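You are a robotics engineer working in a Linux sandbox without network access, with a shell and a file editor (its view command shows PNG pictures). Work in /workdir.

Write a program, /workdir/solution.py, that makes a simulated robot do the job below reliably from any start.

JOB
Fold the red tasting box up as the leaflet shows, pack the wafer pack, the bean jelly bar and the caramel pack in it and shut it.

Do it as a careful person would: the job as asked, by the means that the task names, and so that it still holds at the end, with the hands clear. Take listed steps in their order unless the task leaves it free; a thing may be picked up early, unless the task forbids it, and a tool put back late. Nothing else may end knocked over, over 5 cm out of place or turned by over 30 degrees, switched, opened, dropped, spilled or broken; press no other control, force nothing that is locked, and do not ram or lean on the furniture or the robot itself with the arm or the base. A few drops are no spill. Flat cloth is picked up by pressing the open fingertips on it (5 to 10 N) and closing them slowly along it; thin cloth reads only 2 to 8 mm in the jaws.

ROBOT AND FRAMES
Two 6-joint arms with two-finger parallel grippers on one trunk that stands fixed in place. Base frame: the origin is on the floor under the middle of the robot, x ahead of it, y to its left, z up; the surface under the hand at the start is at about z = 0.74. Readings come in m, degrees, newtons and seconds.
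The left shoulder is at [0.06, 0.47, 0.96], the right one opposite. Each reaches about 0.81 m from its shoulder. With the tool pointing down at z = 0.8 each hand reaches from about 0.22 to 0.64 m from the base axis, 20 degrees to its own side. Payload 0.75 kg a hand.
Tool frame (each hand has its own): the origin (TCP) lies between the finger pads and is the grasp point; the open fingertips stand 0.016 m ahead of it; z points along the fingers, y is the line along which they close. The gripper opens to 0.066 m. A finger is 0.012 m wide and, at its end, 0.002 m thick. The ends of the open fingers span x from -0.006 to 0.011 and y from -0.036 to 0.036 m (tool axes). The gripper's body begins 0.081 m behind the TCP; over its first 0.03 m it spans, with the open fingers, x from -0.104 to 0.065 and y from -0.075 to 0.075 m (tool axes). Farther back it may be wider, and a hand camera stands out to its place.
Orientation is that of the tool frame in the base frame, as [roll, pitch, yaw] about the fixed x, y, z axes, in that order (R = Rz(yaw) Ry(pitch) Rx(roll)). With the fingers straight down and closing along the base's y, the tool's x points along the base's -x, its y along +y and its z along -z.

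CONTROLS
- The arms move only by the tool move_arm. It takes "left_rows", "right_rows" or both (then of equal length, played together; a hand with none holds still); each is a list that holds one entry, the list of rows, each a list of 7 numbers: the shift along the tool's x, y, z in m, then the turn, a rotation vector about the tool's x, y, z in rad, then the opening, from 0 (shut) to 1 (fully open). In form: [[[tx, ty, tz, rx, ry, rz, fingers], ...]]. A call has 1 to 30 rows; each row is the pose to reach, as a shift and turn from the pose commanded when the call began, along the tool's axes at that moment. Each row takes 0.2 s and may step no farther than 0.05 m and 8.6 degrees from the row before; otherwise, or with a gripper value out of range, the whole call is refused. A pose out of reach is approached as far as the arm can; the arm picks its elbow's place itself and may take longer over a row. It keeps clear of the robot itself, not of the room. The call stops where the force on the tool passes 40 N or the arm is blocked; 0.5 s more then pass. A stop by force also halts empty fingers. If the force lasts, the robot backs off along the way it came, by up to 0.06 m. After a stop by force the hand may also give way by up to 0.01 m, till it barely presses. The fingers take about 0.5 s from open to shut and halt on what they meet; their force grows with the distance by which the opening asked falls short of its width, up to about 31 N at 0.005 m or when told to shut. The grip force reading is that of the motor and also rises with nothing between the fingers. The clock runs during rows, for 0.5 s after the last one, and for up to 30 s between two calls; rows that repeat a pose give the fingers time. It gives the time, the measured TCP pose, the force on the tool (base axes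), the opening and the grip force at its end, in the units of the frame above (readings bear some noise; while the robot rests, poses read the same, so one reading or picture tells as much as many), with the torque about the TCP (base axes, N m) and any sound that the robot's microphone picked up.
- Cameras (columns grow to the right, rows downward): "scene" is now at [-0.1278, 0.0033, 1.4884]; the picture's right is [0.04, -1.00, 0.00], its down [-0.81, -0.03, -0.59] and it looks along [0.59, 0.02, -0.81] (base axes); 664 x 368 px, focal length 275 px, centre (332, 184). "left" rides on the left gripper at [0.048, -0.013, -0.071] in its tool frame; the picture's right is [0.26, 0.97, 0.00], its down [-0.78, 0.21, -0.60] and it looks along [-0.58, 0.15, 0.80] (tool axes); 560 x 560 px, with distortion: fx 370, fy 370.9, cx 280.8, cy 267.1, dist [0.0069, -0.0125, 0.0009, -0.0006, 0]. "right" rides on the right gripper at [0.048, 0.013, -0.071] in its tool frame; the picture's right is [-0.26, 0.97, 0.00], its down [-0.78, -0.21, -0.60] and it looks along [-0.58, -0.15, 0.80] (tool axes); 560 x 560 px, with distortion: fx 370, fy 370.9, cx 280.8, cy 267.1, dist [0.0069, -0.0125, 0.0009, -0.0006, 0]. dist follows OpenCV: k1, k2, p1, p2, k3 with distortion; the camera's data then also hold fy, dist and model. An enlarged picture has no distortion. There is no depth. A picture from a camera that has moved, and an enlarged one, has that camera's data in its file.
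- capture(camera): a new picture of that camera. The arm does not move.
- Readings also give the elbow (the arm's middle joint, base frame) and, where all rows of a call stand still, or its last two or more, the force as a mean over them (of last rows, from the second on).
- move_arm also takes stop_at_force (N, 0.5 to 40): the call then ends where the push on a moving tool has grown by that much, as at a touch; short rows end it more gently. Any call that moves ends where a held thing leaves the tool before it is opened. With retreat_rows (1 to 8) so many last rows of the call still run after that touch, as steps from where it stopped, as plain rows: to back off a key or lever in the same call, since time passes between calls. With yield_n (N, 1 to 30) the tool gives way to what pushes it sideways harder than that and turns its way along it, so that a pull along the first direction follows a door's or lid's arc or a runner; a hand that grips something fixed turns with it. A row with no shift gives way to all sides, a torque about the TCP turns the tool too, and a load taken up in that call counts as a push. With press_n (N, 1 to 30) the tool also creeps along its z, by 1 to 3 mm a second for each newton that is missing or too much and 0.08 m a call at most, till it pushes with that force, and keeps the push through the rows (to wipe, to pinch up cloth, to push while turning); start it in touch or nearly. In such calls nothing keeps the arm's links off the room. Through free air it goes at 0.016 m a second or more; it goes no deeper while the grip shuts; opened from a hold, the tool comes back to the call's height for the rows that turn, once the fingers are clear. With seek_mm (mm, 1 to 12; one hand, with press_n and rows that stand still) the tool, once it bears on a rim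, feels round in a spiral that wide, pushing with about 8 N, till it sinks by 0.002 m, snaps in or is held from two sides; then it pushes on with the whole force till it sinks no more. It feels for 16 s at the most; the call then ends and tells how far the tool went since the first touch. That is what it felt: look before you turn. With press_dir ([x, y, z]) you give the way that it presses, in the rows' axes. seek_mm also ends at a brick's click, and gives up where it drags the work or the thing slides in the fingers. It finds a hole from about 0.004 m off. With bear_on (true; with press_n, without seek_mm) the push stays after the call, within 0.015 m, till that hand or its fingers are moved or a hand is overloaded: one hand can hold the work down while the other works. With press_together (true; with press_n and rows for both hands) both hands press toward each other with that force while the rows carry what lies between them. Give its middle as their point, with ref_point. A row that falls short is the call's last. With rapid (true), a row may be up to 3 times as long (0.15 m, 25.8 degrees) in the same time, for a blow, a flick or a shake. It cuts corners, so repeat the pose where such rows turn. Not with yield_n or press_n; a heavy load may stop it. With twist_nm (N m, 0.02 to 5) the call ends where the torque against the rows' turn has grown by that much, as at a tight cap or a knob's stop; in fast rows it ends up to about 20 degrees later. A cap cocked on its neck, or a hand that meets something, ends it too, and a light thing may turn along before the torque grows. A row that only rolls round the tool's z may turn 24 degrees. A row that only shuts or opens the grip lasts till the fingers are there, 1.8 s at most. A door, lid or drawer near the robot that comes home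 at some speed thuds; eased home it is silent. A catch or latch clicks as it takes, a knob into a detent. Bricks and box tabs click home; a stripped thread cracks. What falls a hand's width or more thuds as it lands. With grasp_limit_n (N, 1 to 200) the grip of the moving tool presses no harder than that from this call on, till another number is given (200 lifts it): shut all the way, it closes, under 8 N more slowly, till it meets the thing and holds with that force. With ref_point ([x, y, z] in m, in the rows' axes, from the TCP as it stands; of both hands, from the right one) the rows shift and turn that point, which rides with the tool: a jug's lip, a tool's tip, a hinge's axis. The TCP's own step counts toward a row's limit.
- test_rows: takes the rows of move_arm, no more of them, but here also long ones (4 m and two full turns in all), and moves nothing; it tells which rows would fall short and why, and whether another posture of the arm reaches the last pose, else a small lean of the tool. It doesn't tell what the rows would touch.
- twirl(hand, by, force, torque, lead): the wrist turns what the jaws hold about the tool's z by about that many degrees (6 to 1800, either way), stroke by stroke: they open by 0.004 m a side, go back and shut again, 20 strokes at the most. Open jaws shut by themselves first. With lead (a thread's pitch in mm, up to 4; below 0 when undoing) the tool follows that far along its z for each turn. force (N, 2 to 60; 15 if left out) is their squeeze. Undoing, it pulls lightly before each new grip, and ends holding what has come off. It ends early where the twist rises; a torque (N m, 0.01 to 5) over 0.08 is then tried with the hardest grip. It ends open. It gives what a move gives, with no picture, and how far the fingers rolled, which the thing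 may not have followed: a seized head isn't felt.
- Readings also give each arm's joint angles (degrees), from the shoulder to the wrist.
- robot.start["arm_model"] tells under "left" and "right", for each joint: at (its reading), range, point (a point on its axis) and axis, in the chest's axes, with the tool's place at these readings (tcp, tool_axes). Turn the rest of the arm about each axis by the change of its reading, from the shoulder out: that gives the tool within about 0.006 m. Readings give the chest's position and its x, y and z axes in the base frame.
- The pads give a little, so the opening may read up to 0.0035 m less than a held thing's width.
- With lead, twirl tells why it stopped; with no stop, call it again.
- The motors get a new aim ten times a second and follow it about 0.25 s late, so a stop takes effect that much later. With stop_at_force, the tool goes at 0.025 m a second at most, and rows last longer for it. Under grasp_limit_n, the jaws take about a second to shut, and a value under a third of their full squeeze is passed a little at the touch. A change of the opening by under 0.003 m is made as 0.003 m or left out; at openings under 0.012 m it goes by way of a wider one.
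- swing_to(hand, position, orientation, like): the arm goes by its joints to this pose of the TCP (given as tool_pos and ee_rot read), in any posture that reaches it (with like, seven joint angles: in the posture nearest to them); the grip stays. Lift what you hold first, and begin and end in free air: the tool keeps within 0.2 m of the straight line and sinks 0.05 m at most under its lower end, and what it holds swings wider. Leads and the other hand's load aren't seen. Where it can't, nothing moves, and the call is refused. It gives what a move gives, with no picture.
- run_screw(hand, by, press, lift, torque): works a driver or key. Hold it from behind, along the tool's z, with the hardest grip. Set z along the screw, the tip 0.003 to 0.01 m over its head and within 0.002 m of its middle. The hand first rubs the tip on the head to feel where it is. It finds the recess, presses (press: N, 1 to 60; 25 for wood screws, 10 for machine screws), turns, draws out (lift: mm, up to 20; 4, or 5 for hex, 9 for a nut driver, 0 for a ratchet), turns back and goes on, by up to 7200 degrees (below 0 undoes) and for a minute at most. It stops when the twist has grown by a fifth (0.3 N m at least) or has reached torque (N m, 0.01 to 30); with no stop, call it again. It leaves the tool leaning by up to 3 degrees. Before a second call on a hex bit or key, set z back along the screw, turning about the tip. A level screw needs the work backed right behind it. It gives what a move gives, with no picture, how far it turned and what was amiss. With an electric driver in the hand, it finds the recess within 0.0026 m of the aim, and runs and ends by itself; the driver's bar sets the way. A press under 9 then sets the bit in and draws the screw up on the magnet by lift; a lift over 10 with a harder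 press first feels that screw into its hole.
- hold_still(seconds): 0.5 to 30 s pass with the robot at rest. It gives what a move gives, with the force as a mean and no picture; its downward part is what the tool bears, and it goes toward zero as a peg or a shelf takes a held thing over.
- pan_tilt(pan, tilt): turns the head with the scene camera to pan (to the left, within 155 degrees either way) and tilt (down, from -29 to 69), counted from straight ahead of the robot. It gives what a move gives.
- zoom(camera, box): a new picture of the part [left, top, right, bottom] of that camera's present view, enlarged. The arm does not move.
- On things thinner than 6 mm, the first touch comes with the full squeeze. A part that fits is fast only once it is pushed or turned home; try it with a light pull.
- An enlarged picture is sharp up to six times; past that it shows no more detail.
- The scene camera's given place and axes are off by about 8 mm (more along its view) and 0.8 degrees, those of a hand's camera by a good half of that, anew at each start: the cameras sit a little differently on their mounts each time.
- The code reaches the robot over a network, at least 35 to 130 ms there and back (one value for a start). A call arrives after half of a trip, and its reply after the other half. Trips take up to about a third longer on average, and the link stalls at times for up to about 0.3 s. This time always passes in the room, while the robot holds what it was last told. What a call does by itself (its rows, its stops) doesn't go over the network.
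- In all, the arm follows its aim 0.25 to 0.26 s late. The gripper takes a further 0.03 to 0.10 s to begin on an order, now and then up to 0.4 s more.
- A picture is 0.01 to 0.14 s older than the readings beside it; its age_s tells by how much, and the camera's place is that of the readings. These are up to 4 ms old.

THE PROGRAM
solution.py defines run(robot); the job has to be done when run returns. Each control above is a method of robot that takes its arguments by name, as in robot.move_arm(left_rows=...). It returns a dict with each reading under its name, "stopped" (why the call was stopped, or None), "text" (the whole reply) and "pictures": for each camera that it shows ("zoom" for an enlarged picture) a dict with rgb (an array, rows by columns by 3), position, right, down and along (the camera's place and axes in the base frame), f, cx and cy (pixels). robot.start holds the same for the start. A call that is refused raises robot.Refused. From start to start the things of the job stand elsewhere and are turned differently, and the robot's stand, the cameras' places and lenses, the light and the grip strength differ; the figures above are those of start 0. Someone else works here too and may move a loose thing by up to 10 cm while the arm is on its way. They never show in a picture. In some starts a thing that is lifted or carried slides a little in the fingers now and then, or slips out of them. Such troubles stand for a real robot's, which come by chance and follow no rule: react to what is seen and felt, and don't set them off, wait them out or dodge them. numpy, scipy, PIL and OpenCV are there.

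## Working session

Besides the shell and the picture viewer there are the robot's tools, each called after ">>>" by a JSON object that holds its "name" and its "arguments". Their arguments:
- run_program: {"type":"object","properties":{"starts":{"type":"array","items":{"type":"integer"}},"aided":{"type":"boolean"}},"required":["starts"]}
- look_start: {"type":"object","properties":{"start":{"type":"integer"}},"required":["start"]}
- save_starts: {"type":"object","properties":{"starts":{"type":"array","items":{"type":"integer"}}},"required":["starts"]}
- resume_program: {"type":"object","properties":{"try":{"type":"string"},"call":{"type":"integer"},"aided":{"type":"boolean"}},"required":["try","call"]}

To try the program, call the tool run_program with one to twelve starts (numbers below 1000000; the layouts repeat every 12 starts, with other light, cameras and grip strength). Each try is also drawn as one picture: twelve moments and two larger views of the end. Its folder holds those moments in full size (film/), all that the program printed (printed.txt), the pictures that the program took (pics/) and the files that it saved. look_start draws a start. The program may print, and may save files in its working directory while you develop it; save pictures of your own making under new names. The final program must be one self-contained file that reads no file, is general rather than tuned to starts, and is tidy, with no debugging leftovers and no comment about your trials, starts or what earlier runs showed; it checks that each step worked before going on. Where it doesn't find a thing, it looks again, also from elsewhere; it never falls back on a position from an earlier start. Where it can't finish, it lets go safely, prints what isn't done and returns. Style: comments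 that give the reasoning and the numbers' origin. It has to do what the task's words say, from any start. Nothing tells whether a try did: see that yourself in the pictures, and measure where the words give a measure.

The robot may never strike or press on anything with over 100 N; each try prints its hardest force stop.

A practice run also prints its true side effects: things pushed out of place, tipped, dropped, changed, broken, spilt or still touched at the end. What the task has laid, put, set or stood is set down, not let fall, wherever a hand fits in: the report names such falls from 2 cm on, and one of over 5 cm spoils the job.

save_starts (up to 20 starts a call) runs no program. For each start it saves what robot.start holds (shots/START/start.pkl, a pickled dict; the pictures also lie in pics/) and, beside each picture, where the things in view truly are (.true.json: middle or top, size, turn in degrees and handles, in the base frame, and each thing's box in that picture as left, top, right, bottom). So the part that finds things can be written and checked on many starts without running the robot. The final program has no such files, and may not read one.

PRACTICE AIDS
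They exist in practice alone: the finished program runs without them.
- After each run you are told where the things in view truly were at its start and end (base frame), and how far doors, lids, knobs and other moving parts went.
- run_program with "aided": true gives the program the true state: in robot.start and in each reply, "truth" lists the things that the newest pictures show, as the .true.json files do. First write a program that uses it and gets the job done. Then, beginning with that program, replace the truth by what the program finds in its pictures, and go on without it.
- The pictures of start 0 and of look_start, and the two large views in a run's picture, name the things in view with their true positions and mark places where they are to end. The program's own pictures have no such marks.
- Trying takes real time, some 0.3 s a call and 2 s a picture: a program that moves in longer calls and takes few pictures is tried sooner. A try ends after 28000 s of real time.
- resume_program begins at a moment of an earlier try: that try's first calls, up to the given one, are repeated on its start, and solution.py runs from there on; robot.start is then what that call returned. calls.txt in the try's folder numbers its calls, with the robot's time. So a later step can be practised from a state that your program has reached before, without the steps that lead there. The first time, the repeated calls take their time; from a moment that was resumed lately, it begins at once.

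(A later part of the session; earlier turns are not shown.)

```bash
cd /workdir && cat src/30_sight*
```

```text
# ---------------------------------------------------------------- seeing the box

class View:
    """A picture and its camera. The lenses' distortion is under half a pixel and is left out."""

    def __init__(self, picture):
        self.rgb = picture["rgb"].astype(np.float32)
        self.p = np.array(picture["position"], float)
        self.R = Rotation.from_matrix(np.transpose([picture[k] for k in ("right", "down", "along")])).as_matrix()
        self.f = np.array([picture["f"], picture.get("fy", picture["f"])])
        self.centre = np.array([picture["cx"], picture["cy"]]) - 0.5

    def corrected(self, error):
        """The view with its camera shifted by error[:3] and turned by error[3:] (base axes)."""
        other = copy.copy(self)
        other.p, other.R = self.p + error[:3], rotation(error[3:]) @ self.R
        return other

    def project(self, points):
        local = (points - self.p) @ self.R
        return self.centre + self.f * local[..., :2] / local[..., 2:]

    def on_plane(self, pixels, height):
        """Where the rays of these pixels meet a level plane."""
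        rays = np.insert((pixels - self.centre) / self.f, 2, 1, axis=-1) @ self.R.T
        return self.p + rays * (height - self.p[2]) / np.minimum(rays[..., 2:], -0.05)

    def table(self):
        """For every pixel, the point of the table's plane that it shows."""
        return self.on_plane(np.moveaxis(np.indices(self.rgb.shape[:2])[::-1], 0, 2), TABLE)

    def redness(self):
        """1 on the card's faces, 0 on its cut edges and the table, 0.5 at their border."""
        chroma = (self.rgb[..., 0] - self.rgb[..., 1]) / (self.rgb.sum(axis=2) + 20)
        red = chroma[chroma > 0.15]
        if red.size < 500:
            return np.zeros_like(chroma)
        # Half card and half bright table give 0.45 of the card's chroma.
        return np.interp(chroma / np.median(red), (0.05, 0.45, 0.9), (0, 0.5, 1)).astype(np.float32)


def largest_blob(mask):
    joined = cv2.morphologyEx(mask.astype(np.uint8), cv2.MORPH_CLOSE, np.ones((7, 7), np.uint8))
    count, labels, stats, _ = cv2.connectedComponentsWithStats(joined)
    if count < 2:
        return np.zeros(mask.shape, bool)
    return labels == 1 + np.argmax(stats[1:, cv2.CC_STAT_AREA])


def centroid(image):
    return np.array(ndimage.center_of_mass(image))[::-1]


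def jacobian(residuals, deltas):
    """Central differences with steps of about a pixel, which the default ones would not see."""
    return lambda x: np.column_stack([(residuals(x + d) - residuals(x - d)) / (2 * d.sum())
                                      for d in np.diag(deltas)])


class Pattern:
    """The cutting pattern as maps (4 cells to the mm) and as short pieces of cut edge."""
    CELLS, CORNER = 4, np.array([-250, -330])

    def __init__(self):
        self.outlines = [np.array(panel[3], float) for panel in PANELS.values()]
        self.panel = np.zeros((800 * self.CELLS, 500 * self.CELLS), np.uint8)
        slots = [np.array(SLOT, float), np.array(mirrored(SLOT), float)]
        for number, outline in [*enumerate(self.outlines, 1), *((0, slot) for slot in slots)]:
            cv2.fillPoly(self.panel, [np.round(16 * self.cell(outline)).astype(np.int32)], number, shift=4)
        card = (self.panel > 0).astype(np.uint8)
        self.distance = (cv2.distanceTransform(1 - card, cv2.DIST_L2, 5)
                         - cv2.distanceTransform(card, cv2.DIST_L2, 5)) / self.CELLS
        pieces = [(0, np.insert(slot, 2, HALF_CARD, axis=1), Z) for slot in slots]
        for number, outline in enumerate(self.outlines):
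            for a, b in zip(outline, np.roll(outline, -1, axis=0)):
                outward = unit([b[1] - a[1], a[0] - b[0], 0])
                ends = np.linspace(a, b, 2 + int(np.linalg.norm(b - a) / 8))
                for c, d in zip(ends, ends[1:]):
                    if self.panel_at((c + d) / 2 + outward[:2]) == 0:
                        # The red of the faces bleeds over half of the edge's thickness.
                        corners = [(*c, -0.7), (*d, -0.7), (*d, 0.7), (*c, 0.7)]
                        pieces.append((number, corners, outward))
        self.owner, self.pieces, self.outward = (np.array(column) for column in zip(*pieces))

    def cell(self, points):
        return (points - self.CORNER) * self.CELLS - 0.5

    def panel_at(self, points):
        cell = np.clip(np.round(self.cell(points)), 0, np.array(self.panel.shape[::-1]) - 1).astype(int)
        return self.panel[cell[..., 1], cell[..., 0]]

    def distance_at(self, points):
        """Millimetres from the blank's outline, below 0 inside it."""
        return ndimage.map_coordinates(self.distance, self.cell(points).T[::-1], order=1, mode="nearest")

    def draw(self, box, view):
        """The redness that this box would show: all faces, less the cut edges in sight."""
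        R, p = (np.array(column) for column in zip(*box.frames().values()))
        height, width = view.rgb.shape[:2]
        canvas = np.zeros((2 * height, 2 * width), np.uint8)

        def fine(points):
            return np.round(16 * (2 * view.project(points) + 0.5)).astype(np.int32)

        for i, outline in enumerate(self.outlines):
            for face in (-HALF_CARD, HALF_CARD):
                corners = p[i] + np.insert(outline, 2, face, axis=1) @ R[i].T * MM
                cv2.fillPoly(canvas, [fine(corners)], 255, shift=4)
        pieces = p[self.owner, None] + np.einsum("nij,nkj->nki", R[self.owner], self.pieces) * MM
        middles = pieces.mean(axis=1)
        facing = np.einsum("nij,nj,ni->n", R[self.owner], self.outward, view.p - middles) > 0
        # A piece is hidden where its ray to the camera passes through another panel.
        start = np.einsum("kij,nki->nkj", R, middles[facing, None] - p) / MM
        end = np.einsum("kij,ki->kj", R, view.p - p) / MM
        share = start[..., 2:] / (start[..., 2:] - end[:, 2:])
        crossed = self.panel_at((start + share * (end - start))[..., :2]) == np.arange(1, len(R) + 1)
        crossed &= (share[..., 0] > 0) & (share[..., 0] < 1) & (self.owner[facing, None] != np.arange(len(R)))
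        cv2.fillPoly(canvas, list(fine(pieces[facing][~crossed.any(axis=1)])), 0, shift=4)
        return cv2.resize(canvas, (width, height), interpolation=cv2.INTER_AREA).astype(np.float32) / 255


class BoxFit:
    """Finds the box's place and crease angles that best explain one scene picture."""

    def __init__(self, pattern, view):
        self.pattern, self.view = pattern, view
        redness = view.redness()
        # The leaflet's drawings are red too, but they are small and apart from the box.
        self.blob = largest_blob(redness > 0.5)
        self.seen = redness * ndimage.binary_dilation(self.blob, iterations=3)
        # A pack says nothing about the card that it hides.
        packs = np.any([pack_colour(view, name) for name in PACKS], axis=0).astype(np.uint8)
        packs = cv2.morphologyEx(cv2.morphologyEx(packs, cv2.MORPH_OPEN, np.ones((3, 3), np.uint8)),
                                 cv2.MORPH_CLOSE, np.ones((21, 21), np.uint8))
        self.weight = 1 - cv2.dilate(packs, np.ones((5, 5), np.uint8)).astype(np.float32)
        # Nor does the robot's own trunk, which hides the table up to 0.22 m ahead.
        self.weight *= view.table()[..., 0] > 0.226

    def difference(self, box, blur=1.0):
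        return cv2.GaussianBlur((self.pattern.draw(box, self.view) - self.seen) * self.weight, (0, 0), blur)

    def cost(self, box, blur=1.0):
        return cv2.norm(self.difference(box, blur), cv2.NORM_L2SQR)

    def mismatch(self, box):
        """The share of the box's picture that is not explained, thin lines apart."""
        return np.count_nonzero(np.abs(self.difference(box, 2.0)) > 0.5) / max(1, np.count_nonzero(self.blob))

    def relocate(self, box, turns):
        """Try these turns of the box, each with its centroid laid on the one seen."""
        tried = []
        for turn in turns:
            place = box.place + [0, 0, turn]
            for _ in range(2):
                drawn = self.pattern.draw(Box(*place, box.angles), self.view)
                seen, now = self.view.on_plane(np.array([centroid(self.seen), centroid(drawn + 1e-9)]), TABLE)
                place[:2] += (seen - now)[:2]
            tried.append(Box(*place, box.angles))
        return min(tried, key=lambda b: self.cost(b, 4.0))

    def scan(self, box, creases):
        """Try each of these creases over its whole range, the others staying as they are.

        A panel can show nearly the same outline at two angles, so the best three
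        valleys are each searched to the bottom, and the one expected gets a head start.
        """
        for name in creases:
            def cost(angle, blur=1.0):
                return self.cost(box.folded({name: angle}), blur) + 0.3 * abs(angle - box[name])
            angles = np.arange(-32 if "ear" in name[-3:] else -4, 125, 4)
            costs = np.array([cost(angle, 2.0) for angle in angles])
            valleys = [i for i in np.argsort(costs) if costs[i] <= costs[max(0, i - 1):i + 2].min()][:3]
            close = [box[name]] + [angles[i] + k for i in valleys for k in range(-3, 4)]
            box = box.folded({name: float(min(close, key=cost))})
        return box

    def refine(self, box, blur, creases):
        """Gauss-Newton steps; a weak spring keeps hidden creases at their present angle."""
        start = np.array([*box.place, *(box[name] for name in creases)])
        deltas = blur * np.array([MM, MM, 0.4] + [2.0] * len(creases))
        spring = np.array([0, 0, 0] + [0.1] * len(creases)) * deltas ** 2

        def made(x):
            return Box(*x[:3], {**box.angles, **dict(zip(creases, x[3:]))})

        def image(x):
            return self.difference(made(x), blur).ravel()

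        def total(x):
            return self.cost(made(x), blur) + spring @ ((x - start) / deltas) ** 2

        x = start
        for _ in range(4):
            J = np.array([(image(x + d) - image(x - d)) / 2 for d in np.diag(deltas)])
            step = -np.linalg.solve(J @ J.T + np.diag(spring + 1e-3), J @ image(x) + spring * (x - start) / deltas)
            x = min((x + k * step * deltas for k in (0, 0.5, 1, 2)), key=total)
            if np.abs(step).max() < 0.15:
                break
        return made(x)

    def fit(self, guess, creases):
        """The box near this guess. The creases named may have any angle; others stay flat or locked."""
        free = [name for name in CREASES if name in creases or guess[name] not in (0, LOCKED_TRAY.get(name))]

        def polished(box):
            return self.refine(self.refine(box, 2.0, free), 1.0, free)

        nearest = polished(self.refine(guess, 4.0, creases))
        if not creases:
            return nearest
        tried = [nearest]
        for box in (guess, nearest):
            box = self.refine(self.scan(box, creases), 2.5, creases)
            tried.append(polished(self.scan(box, creases)))
        return min(tried, key=self.cost)


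def camera_error(pattern, view, blank, spread, expected=(0,) * 6):
    """The camera's error that lays the flat blank's outline on the one seen.

    `spread` is how far its place and direction may be from those expected. Returns the
    error, its information matrix and the outline's median misfit in pixels.
    """
    red = (cv2.GaussianBlur(view.redness(), (0, 0), 0.8) > 0.5).astype(np.uint8)
    # The black fingers hide part of the card, and their edges are not its outline.
    dark = ((view.rgb.max(axis=2) < 75) & (red == 0)).astype(np.uint8)
    usable = cv2.dilate(cv2.morphologyEx(dark, cv2.MORPH_OPEN, np.ones((9, 9), np.uint8)),
                        np.ones((15, 15), np.uint8)) == 0
    # Small red patches are the leaflet's drawings.
    _, labels, stats, _ = cv2.connectedComponentsWithStats(red)
    areas = stats[:, cv2.CC_STAT_AREA]
    small = (areas < 0.25 * areas[1:].max(initial=0))[labels] & (red > 0)
    usable = np.pad((usable & ~ndimage.binary_dilation(small, iterations=2))[4:-4, 4:-4], 4)
    contours = [c[:, 0] for c in cv2.findContours(red, cv2.RETR_LIST, cv2.CHAIN_APPROX_NONE)[0] if len(c) > 60]
    outline = np.vstack(contours + [np.zeros((0, 2), int)])
    outline = outline[usable[outline[:, 1], outline[:, 0]]]
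    if len(outline) < 200:
        return np.zeros(6), np.zeros((6, 6)), np.inf
    grid = 8 * np.argwhere(usable[::8, ::8])[:, ::-1]
    inside = 2.0 * red[grid[:, 1], grid[:, 0]] - 1
    spread = np.repeat(spread, 3)

    def misfit(error, pixels):
        moved = view.corrected(error)
        points = moved.on_plane(pixels, TABLE + 2 * HALF_CARD * MM)
        scale = moved.f[0] * MM / ((points - moved.p) @ moved.R[:, 2])
        return pattern.distance_at(((points - blank.p) @ blank.R)[:, :2] / MM) * scale

    def by_area(error):
        return np.r_[np.maximum(misfit(error, grid) * inside, 0), 4 * (error - expected) / spread]

    def by_outline(error):
        return np.r_[misfit(error, outline), 0.5 * (error - expected) / spread]

    # The areas pull in from afar; the outline then gives the precision.
    error, deltas = np.array(expected, float), [2e-4] * 3 + [5e-4] * 3
    for residuals, scale in ((by_area, 15), (by_outline, 5), (by_outline, 1.5)):
        error = least_squares(residuals, error, jacobian(residuals, deltas), loss="cauchy",
                              f_scale=scale, x_scale=spread, max_nfev=30).x
    rest = np.abs(by_outline(error))
    J = jacobian(by_outline, deltas)(error)[rest < 2]
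    # Neighbouring outline pixels err alike: about twenty of them count as one.
    return error, J.T @ J / 20, np.median(rest)


# ---------------------------------------------------------------- seeing the packs

# name: length, width and height in mm; the wrapper's range of hue and its least saturation
PACKS = {
    "wafer pack": ((125, 46, 21), (38, 62, 0.48)),
    "bean jelly bar": ((110, 34, 20), (80, 155, 0.30)),
    "caramel pack": ((85, 44, 19), (195, 240, 0.30)),
}
TABLE_EDGE = 0.24   # nearer than this the camera sees the green floor


def pack_colour(view, name):
    hue, saturation, value = cv2.split(cv2.cvtColor(view.rgb, cv2.COLOR_RGB2HSV))
    low, high, least = PACKS[name][1]
    return (hue > low) & (hue < high) & (saturation > least) & (value > 30)


@dataclass
class Pack:
    """A pack: the middle of its underside, the turn of its length, and its size as it lies."""
    foot: np.ndarray
    yaw: float
    size: np.ndarray
    misfit: float = 0.0

    @property
    def along(self):
        return toward(X, Y, self.yaw)

    def corners(self):
        unit_box = np.array([(x, y, z) for x in (-0.5, 0.5) for y in (-0.5, 0.5) for z in (0, 1)])
        return self.foot + (unit_box * self.size) @ turned(Z, self.yaw).T


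def fit_pack(view, pixels, size, height):
    """The block of this size, lying at this height, whose picture has these pixels' hull."""
    directions = np.array([toward(X, Y, a)[:2] for a in range(0, 360, 10)]).T
    reach = (pixels @ directions).max(axis=0)
    points = view.on_plane(pixels, height + size[2] / 2)[:, :2]
    along = np.linalg.eigh(np.cov(points.T))[1][:, 1]
    per_pixel = np.linalg.norm(view.p - [*points[0], height]) / view.f[0] / MM

    def made(x):
        return Pack(np.array([x[0] * MM, x[1] * MM, height]), x[2], size)

    def residuals(x):
        # x[3] is how much of the border the colour test takes away.
        drawn = (view.project(made(x).corners()) @ directions).max(axis=0)
        return np.r_[(drawn - reach) * per_pixel - x[3], 3 * (x[3] - 0.5 * per_pixel)]

    start = [*points.mean(axis=0) / MM, np.degrees(np.arctan2(along[1], along[0])), 0]
    result = least_squares(residuals, start, loss="soft_l1", f_scale=0.7)
    return replace(made(result.x), misfit=np.abs(result.fun).mean())


def patches(view, name):
    """The pixels of each patch of this pack's colour that is over the table and about its size."""
    length, width, _ = np.array(PACKS[name][0]) * MM
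    pixel = np.linalg.norm(view.p - view.on_plane(view.centre, TABLE)) / view.f[0]
    # Thin lines of the same hue go; the strips that the print leaves are joined.
    mask = (pack_colour(view, name) & (view.table()[..., 0] > TABLE_EDGE)).astype(np.uint8)
    mask &= cv2.morphologyEx(mask, cv2.MORPH_OPEN, np.ones((2 + int(0.0015 / pixel),) * 2, np.uint8))
    count, labels = cv2.connectedComponents(cv2.dilate(mask, np.ones((1 + int(0.016 / pixel),) * 2, np.uint8)))
    found = [np.argwhere((labels == label) & (mask > 0))[:, ::-1].astype(float) for label in range(1, count)]
    return [pixels for pixels in found if 0.05 < len(pixels) * pixel ** 2 / (length * width) < 3]


def is_in_reach(point):
    """Beyond 0.45 m to the right lie the parts of another gift set."""
    return point[1] > -0.45 and min(np.linalg.norm((point - s)[:2]) for s in SHOULDER.values()) < 0.85


def pack_in(view, name, height=TABLE):
    """The pack, lying flat or on its side, that fits one of the patches in reach; or None."""
    length, width, thickness = np.array(PACKS[name][0]) * MM
    whole = [pixels for pixels in patches(view, name)
             if pixels.min() > 3 and np.all(pixels.max(axis=0) < np.array(view.rgb.shape[1::-1]) - 4)]
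    packs = [fit_pack(view, pixels, np.array(size), height) for pixels in whole
             for size in ((length, width, thickness), (length, thickness, width))]
    return min((pack for pack in packs if pack.misfit < 2.6 and is_in_reach(pack.foot)),
               key=lambda pack: pack.misfit, default=None)


class Eye:
    """The scene camera, turned once toward the work and then left alone."""

    def __init__(self, rig):
        self.rig, self.pattern, self.error = rig, Pattern(), np.zeros(6)
        self.box_view = None
        line = np.array([0.42, 0.08, TABLE]) - rig.robot.start["pictures"]["scene"]["position"]
        rig.call("pan_tilt", pan=float(np.degrees(np.arctan2(line[1], line[0]))),
                 tilt=float(np.degrees(np.arctan2(-line[2], np.hypot(*line[:2])))))
        self.whole = View(rig.call("capture", camera="scene")["pictures"]["scene"])

    def zoom(self, point, half_width):
        whole = self.whole.corrected(self.error)
        size = np.array(whole.rgb.shape[1::-1])
        half = size * min(0.5, half_width * whole.f[0] / ((point - whole.p) @ whole.R[:, 2]) / size[0])
        middle = np.clip(whole.project(point), half, size - half)
        return self.window([*(middle - half).tolist(), *(middle + half).tolist()])

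    def window(self, corners):
        view = View(self.rig.call("zoom", camera="scene", box=corners)["pictures"]["zoom"])
        view.corners = corners
        return view.corrected(self.error)

    def overview(self):
        """All of the table that the hands can reach."""
        return self.zoom(np.array([0.46, 0.08, TABLE]), 0.62)

    def find_blank(self):
        fit = BoxFit(self.pattern, self.overview())
        if np.count_nonzero(fit.blob) < 2000:
            raise Hitch("the blank is not in sight")
        blank = Box(*fit.view.on_plane(centroid(fit.seen), TABLE)[:2], 0)
        blank = fit.refine(fit.relocate(blank, range(-180, 180, 10)), 3.0, [])
        fit = BoxFit(self.pattern, self.zoom(blank.at(0, 70), 0.36))
        blank = fit.refine(blank, 2.0, [])
        if fit.mismatch(blank) > 0.05:
            raise Hitch("the red thing in sight is not the flat blank")
        return blank

    def calibrate(self, blank):
        """Correct the camera so that it sees the flat blank where it is known to be."""
        view = self.zoom(blank.at(0, 70), 0.34)
        error, _, misfit = camera_error(self.pattern, view, blank, (0.010, np.radians(0.8)))
        if misfit > 1.3:
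            raise Hitch("the scene camera's picture does not match the blank")
        self.error = np.r_[self.error[:3] + error[:3], rotation_vector(rotation(error[3:]) @ rotation(self.error[3:]))]

    def measure(self, guesses, creases):
        """The box as it is now. It is near one of the guesses, but for these creases."""
        for _ in range(3):
            aimed = guesses[0]
            self.box_view = self.zoom(aimed.at(0, 70, 20), 0.34)
            fit = BoxFit(self.pattern, self.box_view)
            if np.count_nonzero(fit.blob) < 2000:
                fit = BoxFit(self.pattern, self.overview())
                if np.count_nonzero(fit.blob) < 500:
                    raise GiveUp("the box is no longer in sight")
            box = min((fit.fit(guess, creases) for guess in guesses), key=fit.cost)
            if fit.mismatch(box) > 0.01:
                moved = [fit.fit(fit.relocate(guess, range(-60, 61, 6)), creases) for guess in guesses]
                box = min(box, *moved, key=fit.cost)
            if fit.mismatch(box) > 0.01:
                box = min(box, fit.fit(box, CREASES), key=fit.cost)
            if box.distance_to(aimed) < 0.05:
                break
            guesses = [box]
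        return box

    def has_moved(self, before, colour):
        """Whether a thing's colour now shows where it did not. The hands can only hide some."""
        after = self.window(before.corners)
        then, now = colour(before), colour(after)
        # The black fingers take on the colour of what they are near.
        if then.any():
            now &= after.rgb.max(axis=2) > 0.6 * np.median(before.rgb[then].max(axis=1))
        new = now & ~ndimage.binary_dilation(ndimage.binary_closing(then, iterations=4) | then, iterations=4)
        return np.count_nonzero(ndimage.binary_opening(new, iterations=1)) > 150

    def from_hand(self, hand):
        view, read = View(self.rig.call("capture", camera=hand)["pictures"][hand]), self.rig.read(hand)
        lens, turn = true_camera(hand, read, view, self.rig.arms[hand].errors)
        return view.corrected(np.r_[lens - view.p, rotation_vector(turn)])

    def find_pack(self, name):
        """Look at each patch of the pack's colour enlarged, then at all the table, then from the hands."""
        view = self.overview()
        spots = [view.on_plane(pixels.mean(axis=0), TABLE) for pixels in patches(view, name)]
        tiles = [np.array([x, y, TABLE]) for y in np.arange(-0.35, 0.7, 0.25) for x in np.arange(0.32, 0.8, 0.12)]
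        for spot in [*filter(is_in_reach, spots), *tiles]:
            pack = pack_in(self.zoom(spot, 0.2), name)
            if pack:
                return pack
        # The hands' cameras see behind the raised lid and the walls.
        for x, y in ((0.33, 0.45), (0.42, 0.3), (0.33, -0.28), (0.3, 0)):
            hand = "left" if y > 0.1 else "right"
            self.rig.swing(hand, Pose(np.array([x, y, 1.0]), tool(-Z, Y), FULL_GAP))
            self.rig.move_hand(hand, self.rig.goal(hand).opened(FULL_GAP))
            pack = pack_in(self.from_hand(hand), name)
            self.rig.park(hand)
            if pack:
                return pack
        raise Hitch(f"the {name} is not in sight")
```

```bash
cd /workdir && cat src/00_head* src/10_arm* src/20_box*
```

```text
"""Fold the red tasting box from its flat blank, pack three sweets in it and shut it.

The hands lie up to 25 mm from their readings, so they are first calibrated on the
blank itself, whose outline is known. After that every step is the same loop: park
the hands, measure the box's place and creases in the scene camera, act, measure
again, and repeat the step if it has not taken.

Lengths are in metres in the base frame and in millimetres in the box's frame.
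Angles are in degrees, joint angles in radians, forces in newtons.
"""
import copy
import re
from dataclasses import dataclass, field, replace

import cv2
import numpy as np
from scipy import ndimage
from scipy.optimize import least_squares
from scipy.spatial.transform import Rotation

X, Y, Z = np.eye(3)
MM = 0.001
TABLE = 0.740
HANDS = ("left", "right")


class Hitch(Exception):
    """A step cannot go on: the hands withdraw, and it is tried again after a new look."""


class GiveUp(Exception):
    """The job cannot be finished."""


# ---------------------------------------------------------------- geometry

def unit(v):
    return np.asarray(v, float) / np.linalg.norm(v)


def rotation(vector):
    return cv2.Rodrigues(np.asarray(vector, float))[0]


def rotation_vector(R):
    return Rotation.from_matrix(R).as_rotvec()


def turned(axis, degrees):
    return rotation(np.asarray(axis) * np.radians(degrees))


def toward(a, b, degrees):
    """The direction a, swung by that angle toward the direction b at right angles to it."""
    return a * np.cos(np.radians(degrees)) + b * np.sin(np.radians(degrees))


def tool(z, y):
    """The tool's orientation with the fingers along z, closing as nearly as may be along y."""
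    z = unit(z)
    y = unit(y - z * (y @ z))
    return np.column_stack([np.cross(y, z), y, z])


def between(start, end, share):
    return {crease: start[crease] + share * (end[crease] - start[crease]) for crease in end}


def steps(start, end, by):
    """Crease angles on the way from start to end, at most `by` degrees apart."""
    n = 1 + int(max(abs(end[crease] - start[crease]) for crease in end) / by)
    return [between(start, end, i / n) for i in range(1, n + 1)]


# ---------------------------------------------------------------- arms

# Link lengths, joint ranges and signs are those of robot.start["arm_model"].
SHOULDER = {"left": np.array([0.06, 0.47, 0.96]), "right": np.array([0.06, -0.47, 0.96])}
JOINT_SIGN = {"left": np.array([-1, 1, 1, -1, 1, -1]), "right": np.ones(6)}
UPPER_ARM, ELBOW_OFFSET, FOREARM, WRIST_TO_TCP = 0.30594, np.radians(11.31), 0.300, 0.1997
# Poses keep 3 degrees inside the ranges (and the elbow bent), which leaves room to push.
JOINT_LOW = np.radians([-172, -101, 24, -172, 0, -172])
JOINT_HIGH = np.radians([172, 67, 175, 172, 123, 172])
JOINT_SPARE = np.radians(2.8)
WRIST_TO_TOOL = np.array([[0, 0, 1.0], [0, 1, 0], [-1, 0, 0]])
TIP = 0.016         # the fingertips stand this far ahead of the TCP
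FULL_GAP = 0.066
# The joints are springs with dry friction. Both are measured from how far the readings
# trail the commands; the commands are advanced by as much, and by the wanted load.
JOINT_FRICTION = np.radians([0.22, 0.16, 0.43, 0.15, 0.16, 0.25])
FRICTION_PER_SAG = np.array([0, 0.52, 0, 0, 0, 0])          # the shoulder's grows with its load
JOINT_STIFFNESS = np.array([78, 215, 205, 50, 75, 13.0])    # N m per radian
# Here the hands are out of the scene camera's view and above a raised lid.
PARKING = {"left": np.array([0.30, 0.47, 1.0]), "right": np.array([0.30, -0.45, 1.0])}


def forward(hand, q):
    """The TCP, the tool's axes, and a point and the direction of each joint's axis."""
    shoulder = SHOULDER[hand]
    waist = rotation(Z * q[0])
    elbow = shoulder + UPPER_ARM * waist @ rotation(Y * (q[1] + ELBOW_OFFSET)) @ Z
    forearm = waist @ rotation(Y * (q[1] + q[2] - np.pi / 2))
    wrist = elbow + FOREARM * forearm[:, 0]
    rolled = forearm @ rotation(X * q[3])
    flange = rolled @ rotation(Y * q[4]) @ rotation(X * q[5])
    points = np.array([shoulder, shoulder, elbow, wrist, wrist, wrist])
    axes = np.array([Z, waist[:, 1], waist[:, 1], forearm[:, 0], rolled[:, 1], flange[:, 0]])
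    return wrist + WRIST_TO_TCP * flange[:, 0], flange @ WRIST_TO_TOOL, points, axes


def inverse(hand, p, R):
    """The joint angles for a pose, elbow up; None if the arm is too short."""
    wrist = p - WRIST_TO_TCP * R[:, 2] - SHOULDER[hand]
    radius, distance = np.hypot(*wrist[:2]), np.linalg.norm(wrist)
    cosine = (UPPER_ARM ** 2 + distance ** 2 - FOREARM ** 2) / (2 * UPPER_ARM * distance)
    if abs(cosine) > 1:
        return None
    waist = np.arctan2(wrist[1], wrist[0])
    upper = np.arctan2(radius, wrist[2]) - np.arccos(cosine)
    pitch = np.arctan2(UPPER_ARM * np.cos(upper) - wrist[2], radius - UPPER_ARM * np.sin(upper))
    M = (rotation(Z * waist) @ rotation(Y * pitch)).T @ R @ WRIST_TO_TOOL.T
    shoulder = upper - ELBOW_OFFSET
    return np.array([waist, shoulder, pitch - shoulder + np.pi / 2, np.arctan2(M[1, 0], -M[2, 0]),
                     np.arccos(np.clip(M[0, 0], -1, 1)), np.arctan2(M[0, 1], M[0, 2])])


def sag(hand, q):
    """How far each joint sinks under the arm's own weight (factors fitted to the readings)."""
    _, R, points, axes = forward(hand, q)
    gripper = 0.55 * R[:, 2] - 0.12 * R[:, 0]
    levers = [0 * Z, 2.55 * (points[3] - points[1]) + 0.15 * gripper,
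              1.5 * (points[3] - points[2]) + 0.15 * gripper, 1.1 * gripper, 0.9 * gripper, 0.1 * R[:, 0]]
    return np.radians(np.sum(axes * np.cross(levers, -Z), axis=1))


def true_pose(hand, q, errors):
    """The tool's pose at these readings, given joint offsets and the shift and turn of the base."""
    p, R = forward(hand, q + errors[:6])[:2]
    base = rotation(errors[9:12])
    return SHOULDER[hand] + base @ (p - SHOULDER[hand]) + errors[6:9], base @ R


def true_camera(hand, read, view, errors):
    """Where a hand's camera truly is, and how it is turned against the axes that are given."""
    p, R = true_pose(hand, inverse(hand, *read), errors)
    return p + R @ (read[1].T @ (view.p - read[0]) + errors[12:15]), R @ rotation(errors[15:]) @ read[1].T


@dataclass
class Pose:
    """A hand's true pose and opening, and the force that it is to exert.

    The force acts at the tip of the finger on the tool's +y or -y side, or midway (side 0).
    """
    p: np.ndarray
    R: np.ndarray
    gap: float
    side: float = 0
    force: np.ndarray = field(default_factory=lambda: np.zeros(3))

    @classmethod
    def with_tip(cls, tip, R, gap, side=0):
        return cls(tip - TIP * R[:, 2] - side * gap / 2 * R[:, 1], R, gap, side)

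    def tip(self, side=0):
        return self.p + TIP * self.R[:, 2] + side * self.gap / 2 * self.R[:, 1]

    def moved(self, shift):
        return replace(self, p=self.p + shift)

    def backed(self, distance):
        return self.moved(-distance * self.R[:, 2])

    def opened(self, gap):
        return replace(self, gap=gap)

    def pushing(self, force):
        return replace(self, force=force * np.ones(3))

    def rows_to(self, end, step, turn):
        """The number of rows to `end`, of at most `step` metres and `turn` degrees each."""
        angle = np.degrees(np.linalg.norm(rotation_vector(self.R.T @ end.R)))
        return 1 + int(max(np.linalg.norm(end.p - self.p) / step, angle / turn))

    def blend(self, end, share):
        def mix(a, b):
            return a + (b - a) * share
        R = self.R @ rotation(share * rotation_vector(self.R.T @ end.R))
        return Pose(mix(self.p, end.p), R, mix(self.gap, end.gap), mix(self.side, end.side),
                    mix(self.force, end.force))


def in_rows(starts, stations, step, turn):
    """Even rows of poses, one for each hand, that lead through all the stations."""
    rows = []
    for ends in stations:
        n = max(a.rows_to(b, step, turn) for a, b in zip(starts, ends))
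        rows += [[a.blend(b, i / n) for a, b in zip(starts, ends)] for i in range(1, n + 1)]
        starts = ends
    return rows


class Arm:
    """Turns true poses into the commands that take one soft arm there."""

    def __init__(self, hand):
        self.hand = hand
        self.errors = np.zeros(18)

    def restart(self, read, gap):
        """Take the pose that is read as the one commanded, as the robot does after a stop."""
        self.command = Pose(*read, gap)
        self.q = inverse(self.hand, *read)
        self.goal = Pose(*true_pose(self.hand, self.q, self.errors), gap)
        self.friction, self.load, self.trim = np.zeros((3, 6))

    def joints_for(self, pose):
        """Readings for this pose. Just out of reach, the hand leans back about its fingertips."""
        shoulder, base = SHOULDER[self.hand], rotation(self.errors[9:12])
        tip = shoulder + base.T @ (pose.tip() - self.errors[6:9] - shoulder)
        axis = unit(np.cross(pose.R[:, 2], tip - shoulder))
        for lean in np.arange(0, 30, 0.5):
            R = base.T @ turned(axis, lean) @ pose.R
            q = inverse(self.hand, tip - TIP * R[:, 2], R)
            if q is not None:
                q = q - self.errors[:6]
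                # At the end of its range the hand's roll may fall a few degrees short.
                q[5] = np.clip(q[5], JOINT_LOW[5], JOINT_HIGH[5])
                if np.all(q >= JOINT_LOW) and np.all(q <= JOINT_HIGH):
                    return q
        raise Hitch(f"the {self.hand} hand cannot reach {np.round(pose.p, 2)}")

    def aim(self, pose):
        """The joint command for the next pose on the way."""
        q = self.joints_for(pose)
        p, R, points, axes = forward(self.hand, q)
        tip = p + TIP * R[:, 2] + pose.side * pose.gap / 2 * R[:, 1]
        load = np.cross(axes, tip - points) @ pose.force / JOINT_STIFFNESS
        # Friction opposes a joint's motion; in a joint that stands still, a change of its load.
        sinking = sag(self.hand, q)
        most = JOINT_FRICTION + FRICTION_PER_SAG * np.abs(sinking)
        for change in (2 * (load - self.load), 4 * (q - self.q)):
            self.friction = np.clip(self.friction + change, -most, most)
        self.q, self.load, self.goal = q, load, pose
        command = q - sinking + self.friction + self.trim + load
        return np.clip(command, JOINT_LOW - JOINT_SPARE, JOINT_HIGH + JOINT_SPARE)


class Rig:
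    """Both arms, moved in true poses."""

    def __init__(self, robot):
        self.robot = robot
        self.reply = robot.start
        self.clicks = 0
        self.arms = {hand: Arm(hand) for hand in HANDS}
        self.restart()

    def restart(self, hands=HANDS):
        for hand in hands:
            self.arms[hand].restart(self.read(hand), self.width(hand))

    def call(self, control, **arguments):
        try:
            reply = getattr(self.robot, control)(**arguments)
        except self.robot.Refused as refusal:
            raise Hitch(f"{control} was refused: {refusal}") from None
        if "left_tool_pos" in reply:
            self.reply = reply
        self.clicks += str(reply.get("heard")).count("click")
        return reply

    def read(self, hand):
        angles = self.reply[hand + "_ee_rot"]
        return (np.array(self.reply[hand + "_tool_pos"]),
                Rotation.from_euler("xyz", angles, degrees=True).as_matrix())

    def joints(self, hand):
        return inverse(hand, *self.read(hand))

    def width(self, hand):
        return self.reply[hand + "_grip_width"]

    def grip_force(self, hand):
        return self.reply[hand + "_gripper_force"]

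    def pose(self, hand):
        """Where the hand has truly got to."""
        return Pose(*true_pose(hand, self.joints(hand), self.arms[hand].errors), self.width(hand))

    def goal(self, hand):
        return self.arms[hand].goal

    def wait(self, seconds):
        self.call("hold_still", seconds=seconds)

    def swing(self, hand, pose):
        """Go to a pose in free air by the joints; the opening stays."""
        arm = self.arms[hand]
        arm.trim = np.zeros(6)
        try:
            q = arm.aim(pose.opened(arm.goal.gap))
            arm.command = Pose(*forward(hand, q)[:2], arm.goal.gap)
            angles = Rotation.from_matrix(arm.command.R).as_euler("xyz", degrees=True)
            # The readings list seven joints, of which the third is fixed.
            like = np.insert(np.degrees(q * JOINT_SIGN[hand]), 2, 0)
            reply = self.call("swing_to", hand=hand, position=arm.command.p.tolist(),
                              orientation=angles.tolist(), like=like.tolist())
            if reply["stopped"]:
                raise Hitch(reply["stopped"])
        except Hitch:
            self.restart([hand])
            raise

    def move(self, left=None, right=None, step=0.025, turn=6.0, **options):
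        """Take one or both hands through lists of poses (of equal length), in straight lines."""
        paths = {hand: path for hand, path in zip(HANDS, (left, right)) if path}
        saved = copy.deepcopy(self.arms)
        try:
            commands = self.plan(paths, step, turn)
        except Hitch:
            self.arms = saved
            raise
        while commands:
            # A row may step by 0.05 m and 8.6 degrees, with the advance for the load.
            commands = in_rows([self.arms[hand].command for hand in paths], commands, 0.048, 8.4)
            commands = commands[self.send(list(paths), commands[:30], options):]

    def plan(self, paths, step, turn):
        arms = [self.arms[hand] for hand in paths]
        return [[Pose(*forward(arm.hand, arm.aim(pose))[:2], pose.gap) for arm, pose in zip(arms, poses)]
                for poses in in_rows([arm.goal for arm in arms], zip(*paths.values()), step, turn)]

    def send(self, hands, commands, options):
        """Play rows of commands; return how many of them are done."""
        rows, starts = {}, [self.arms[hand].command for hand in hands]
        for hand, start, column in zip(hands, starts, zip(*commands)):
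            rows[hand + "_rows"] = [[[*(start.R.T @ (c.p - start.p)).tolist(),
                                      *rotation_vector(start.R.T @ c.R).tolist(),
                                      float(np.clip(c.gap / FULL_GAP, 0, 1))] for c in column]]
            self.arms[hand].command = column[-1]
        reply = self.call("move_arm", **rows, **options)
        lost = re.search(r"row (\d+) \((\w+) hand\): the held thing left", reply["stopped"] or "")
        if lost and self.goal(lost[2]).gap > 0:
            # An open finger's load has ended, which the robot took for a lost grip.
            for hand in hands:
                self.arms[hand].command = Pose(*self.read(hand), self.width(hand))
            return int(lost[1]) - 1
        if reply["stopped"]:
            self.restart(hands)
            raise Hitch(reply["stopped"])
        short = re.search(r"row (\d+): ([^;)]*)", " ".join(reply[key] for key in reply if "out of reach" in key))
        if short:
            # The call has ended between that row and the one before.
            self.restart(hands)
            for hand, before, after in zip(hands, *[starts, *commands][int(short[1]) - 1:][:2]):
                self.arms[hand].command = before.blend(after, 0.5)
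            raise Hitch(short[2])
        return len(commands)

    def move_hand(self, hand, *path, **options):
        self.move(**{hand: path}, **options)

    def settle(self, hand):
        """Add what an unloaded arm still lacks of its goal to the commands that follow."""
        arm = self.arms[hand]
        arm.trim = np.clip(arm.trim + arm.q - self.joints(hand), -0.03, 0.03)

    def overhead(self, hand, pose, height):
        """A pose at that height above the given one, drawn toward the shoulder to be in reach."""
        inward = unit((SHOULDER[hand] - pose.p) * [1, 1, 0])
        return pose.moved(0.03 * inward + max(0, height - pose.p[2]) * Z).pushing(0)

    def is_parked(self, hand):
        return np.linalg.norm(self.goal(hand).p - PARKING[hand]) < 0.01

    def park(self, hand, height=0.89):
        """Rise above the box, then swing to the parking place."""
        pose = self.goal(hand)
        if not self.is_parked(hand):
            if pose.p[2] < height - 0.005:
                self.move_hand(hand, self.overhead(hand, pose, height), step=0.03)
            self.swing(hand, Pose(PARKING[hand], tool(-Z, Y), pose.gap))


# ---------------------------------------------------------------- the box

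# The blank's cutting pattern, measured on rectified pictures. Its frame has the origin in
# the middle of the floor, v toward the lid and u across; "near" is the side at -u.
def symmetric(half):
    return half + mirrored(half)


def mirrored(outline):
    return [(-u, v) for u, v in outline[::-1]]


HALF_CARD = 1.5     # the card is 3 mm thick
SIDE = [(91.5, -78.2), (140.8, -78.2), (140.8, 78.2), (91.5, 78.2)]
BACK_EAR = [(95, 78.2), (138.8, 78.2), (138.8, 113.3), (129, 133.3), (95, 133.3)]
FRONT_EAR = [(95, -78.2), (95, -137.8), (129, -137.8), (138.8, -118.5), (138.8, -78.2)]
WING = [(87.1, 136.7), (94.6, 138), (103.5, 143.3), (111.6, 152.7), (120.5, 166.7), (128, 181),
        (128, 260.3), (87.1, 276.3)]
INNER_WALL = [(32.5, -183.8), (34.5, -186.6), (66.5, -186.6), (68.5, -183.8), (86.5, -183.8), (89, -137.5)]
SLOT = [(32, -77.7), (69, -77.7), (69, -72.7), (32, -72.7)]
# name: the panel that it hangs on, a point on the crease, the axis it folds about, its outline
PANELS = {
    "floor": (None, None, None, symmetric([(91.5, -81.5), (91.5, 81.5)])),
    "near side": ("floor", (-91.5, 0), Y, mirrored(SIDE)),
    "far side": ("floor", (91.5, 0), -Y, SIDE),
    "near back ear": ("near side", (0, 78.2), X, mirrored(BACK_EAR)),
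    "far back ear": ("far side", (0, 78.2), X, BACK_EAR),
    "near front ear": ("near side", (0, -78.2), -X, mirrored(FRONT_EAR)),
    "far front ear": ("far side", (0, -78.2), -X, FRONT_EAR),
    "front": ("floor", (0, -81.5), -X, symmetric([(93, -130.6), (93, -81.5)])),
    "rim": ("front", (0, -130.6), -X, symmetric([(89.3, -137.5), (89.3, -130.6)])),
    "inner": ("rim", (0, -137.5), -X, symmetric(INNER_WALL)),
    "back": ("floor", (0, 81.5), X, symmetric([(92, 81.5), (92, 130.6)])),
    "lid": ("back", (0, 130.6), X, symmetric([(87.4, 130.6), (87.4, 283.6)])),
    "near wing": ("lid", (-87.1, 0), Y, mirrored(WING)),
    "far wing": ("lid", (87.1, 0), -Y, WING),
    "flap": ("lid", (0, 283.6), X, symmetric([(82.3, 283.6), (70.6, 324)])),
}
CREASES = list(PANELS)[1:]
# The angles that the front wall, once its tabs are home, holds these creases at.
LOCKED_TRAY = {"near side": 89.5, "far side": 89.5, "near front ear": 89.5, "far front ear": 89.5,
               "front": 89.5, "rim": 80.5, "inner": 98.5}


def at_rest(bent_to):
    """The angle that a crease springs back to: it yields at 12 degrees and, held for some
    seconds, keeps 63 % of the rest. An upright wall has to be bent to about 145 degrees."""
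    return max(0.0, 0.63 * (bent_to - 12))


class Box:
    """The floor's pose and the angle of each crease (0 is flat)."""

    def __init__(self, x, y, yaw, angles=None):
        self.p = np.array([x, y, TABLE + HALF_CARD * MM])
        self.R = turned(Z, yaw)
        self.angles = dict(angles or dict.fromkeys(CREASES, 0.0))

    @property
    def place(self):
        return np.array([*self.p[:2], np.degrees(np.arctan2(self.R[1, 0], self.R[0, 0]))])

    def __getitem__(self, crease):
        return self.angles[crease]

    def folded(self, angles):
        other = copy.copy(self)
        other.angles = {**self.angles, **angles}
        return other

    def tilted(self, degrees):
        """The box tipped up about the foot of its front wall."""
        other, foot, turn = self.folded({}), self.at(0, -82, -HALF_CARD), turned(self.R[:, 0], degrees)
        other.R, other.p = turn @ self.R, foot + turn @ (self.p - foot)
        return other

    def frames(self):
        """For each panel, the turn and shift that take its place in the pattern to the room."""
        frames = {"floor": (self.R, self.p)}
        for name in CREASES:
            parent, point, axis, _ = PANELS[name]
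            R, p = frames[parent]
            fold, pivot = turned(axis, self.angles[name]), np.array([*point, 0]) * MM
            frames[name] = (R @ fold, p + R @ (pivot - fold @ pivot))
        return frames

    def at(self, u, v, height=0.0, panel="floor"):
        R, p = self.frames()[panel]
        return p + R @ np.array([u, v, height]) * MM

    def distance_to(self, other):
        """How far the front or the end of the lid is from its place in the other box."""
        return max(np.linalg.norm(self.at(0, v) - other.at(0, v)) for v in (-100, 250))
```

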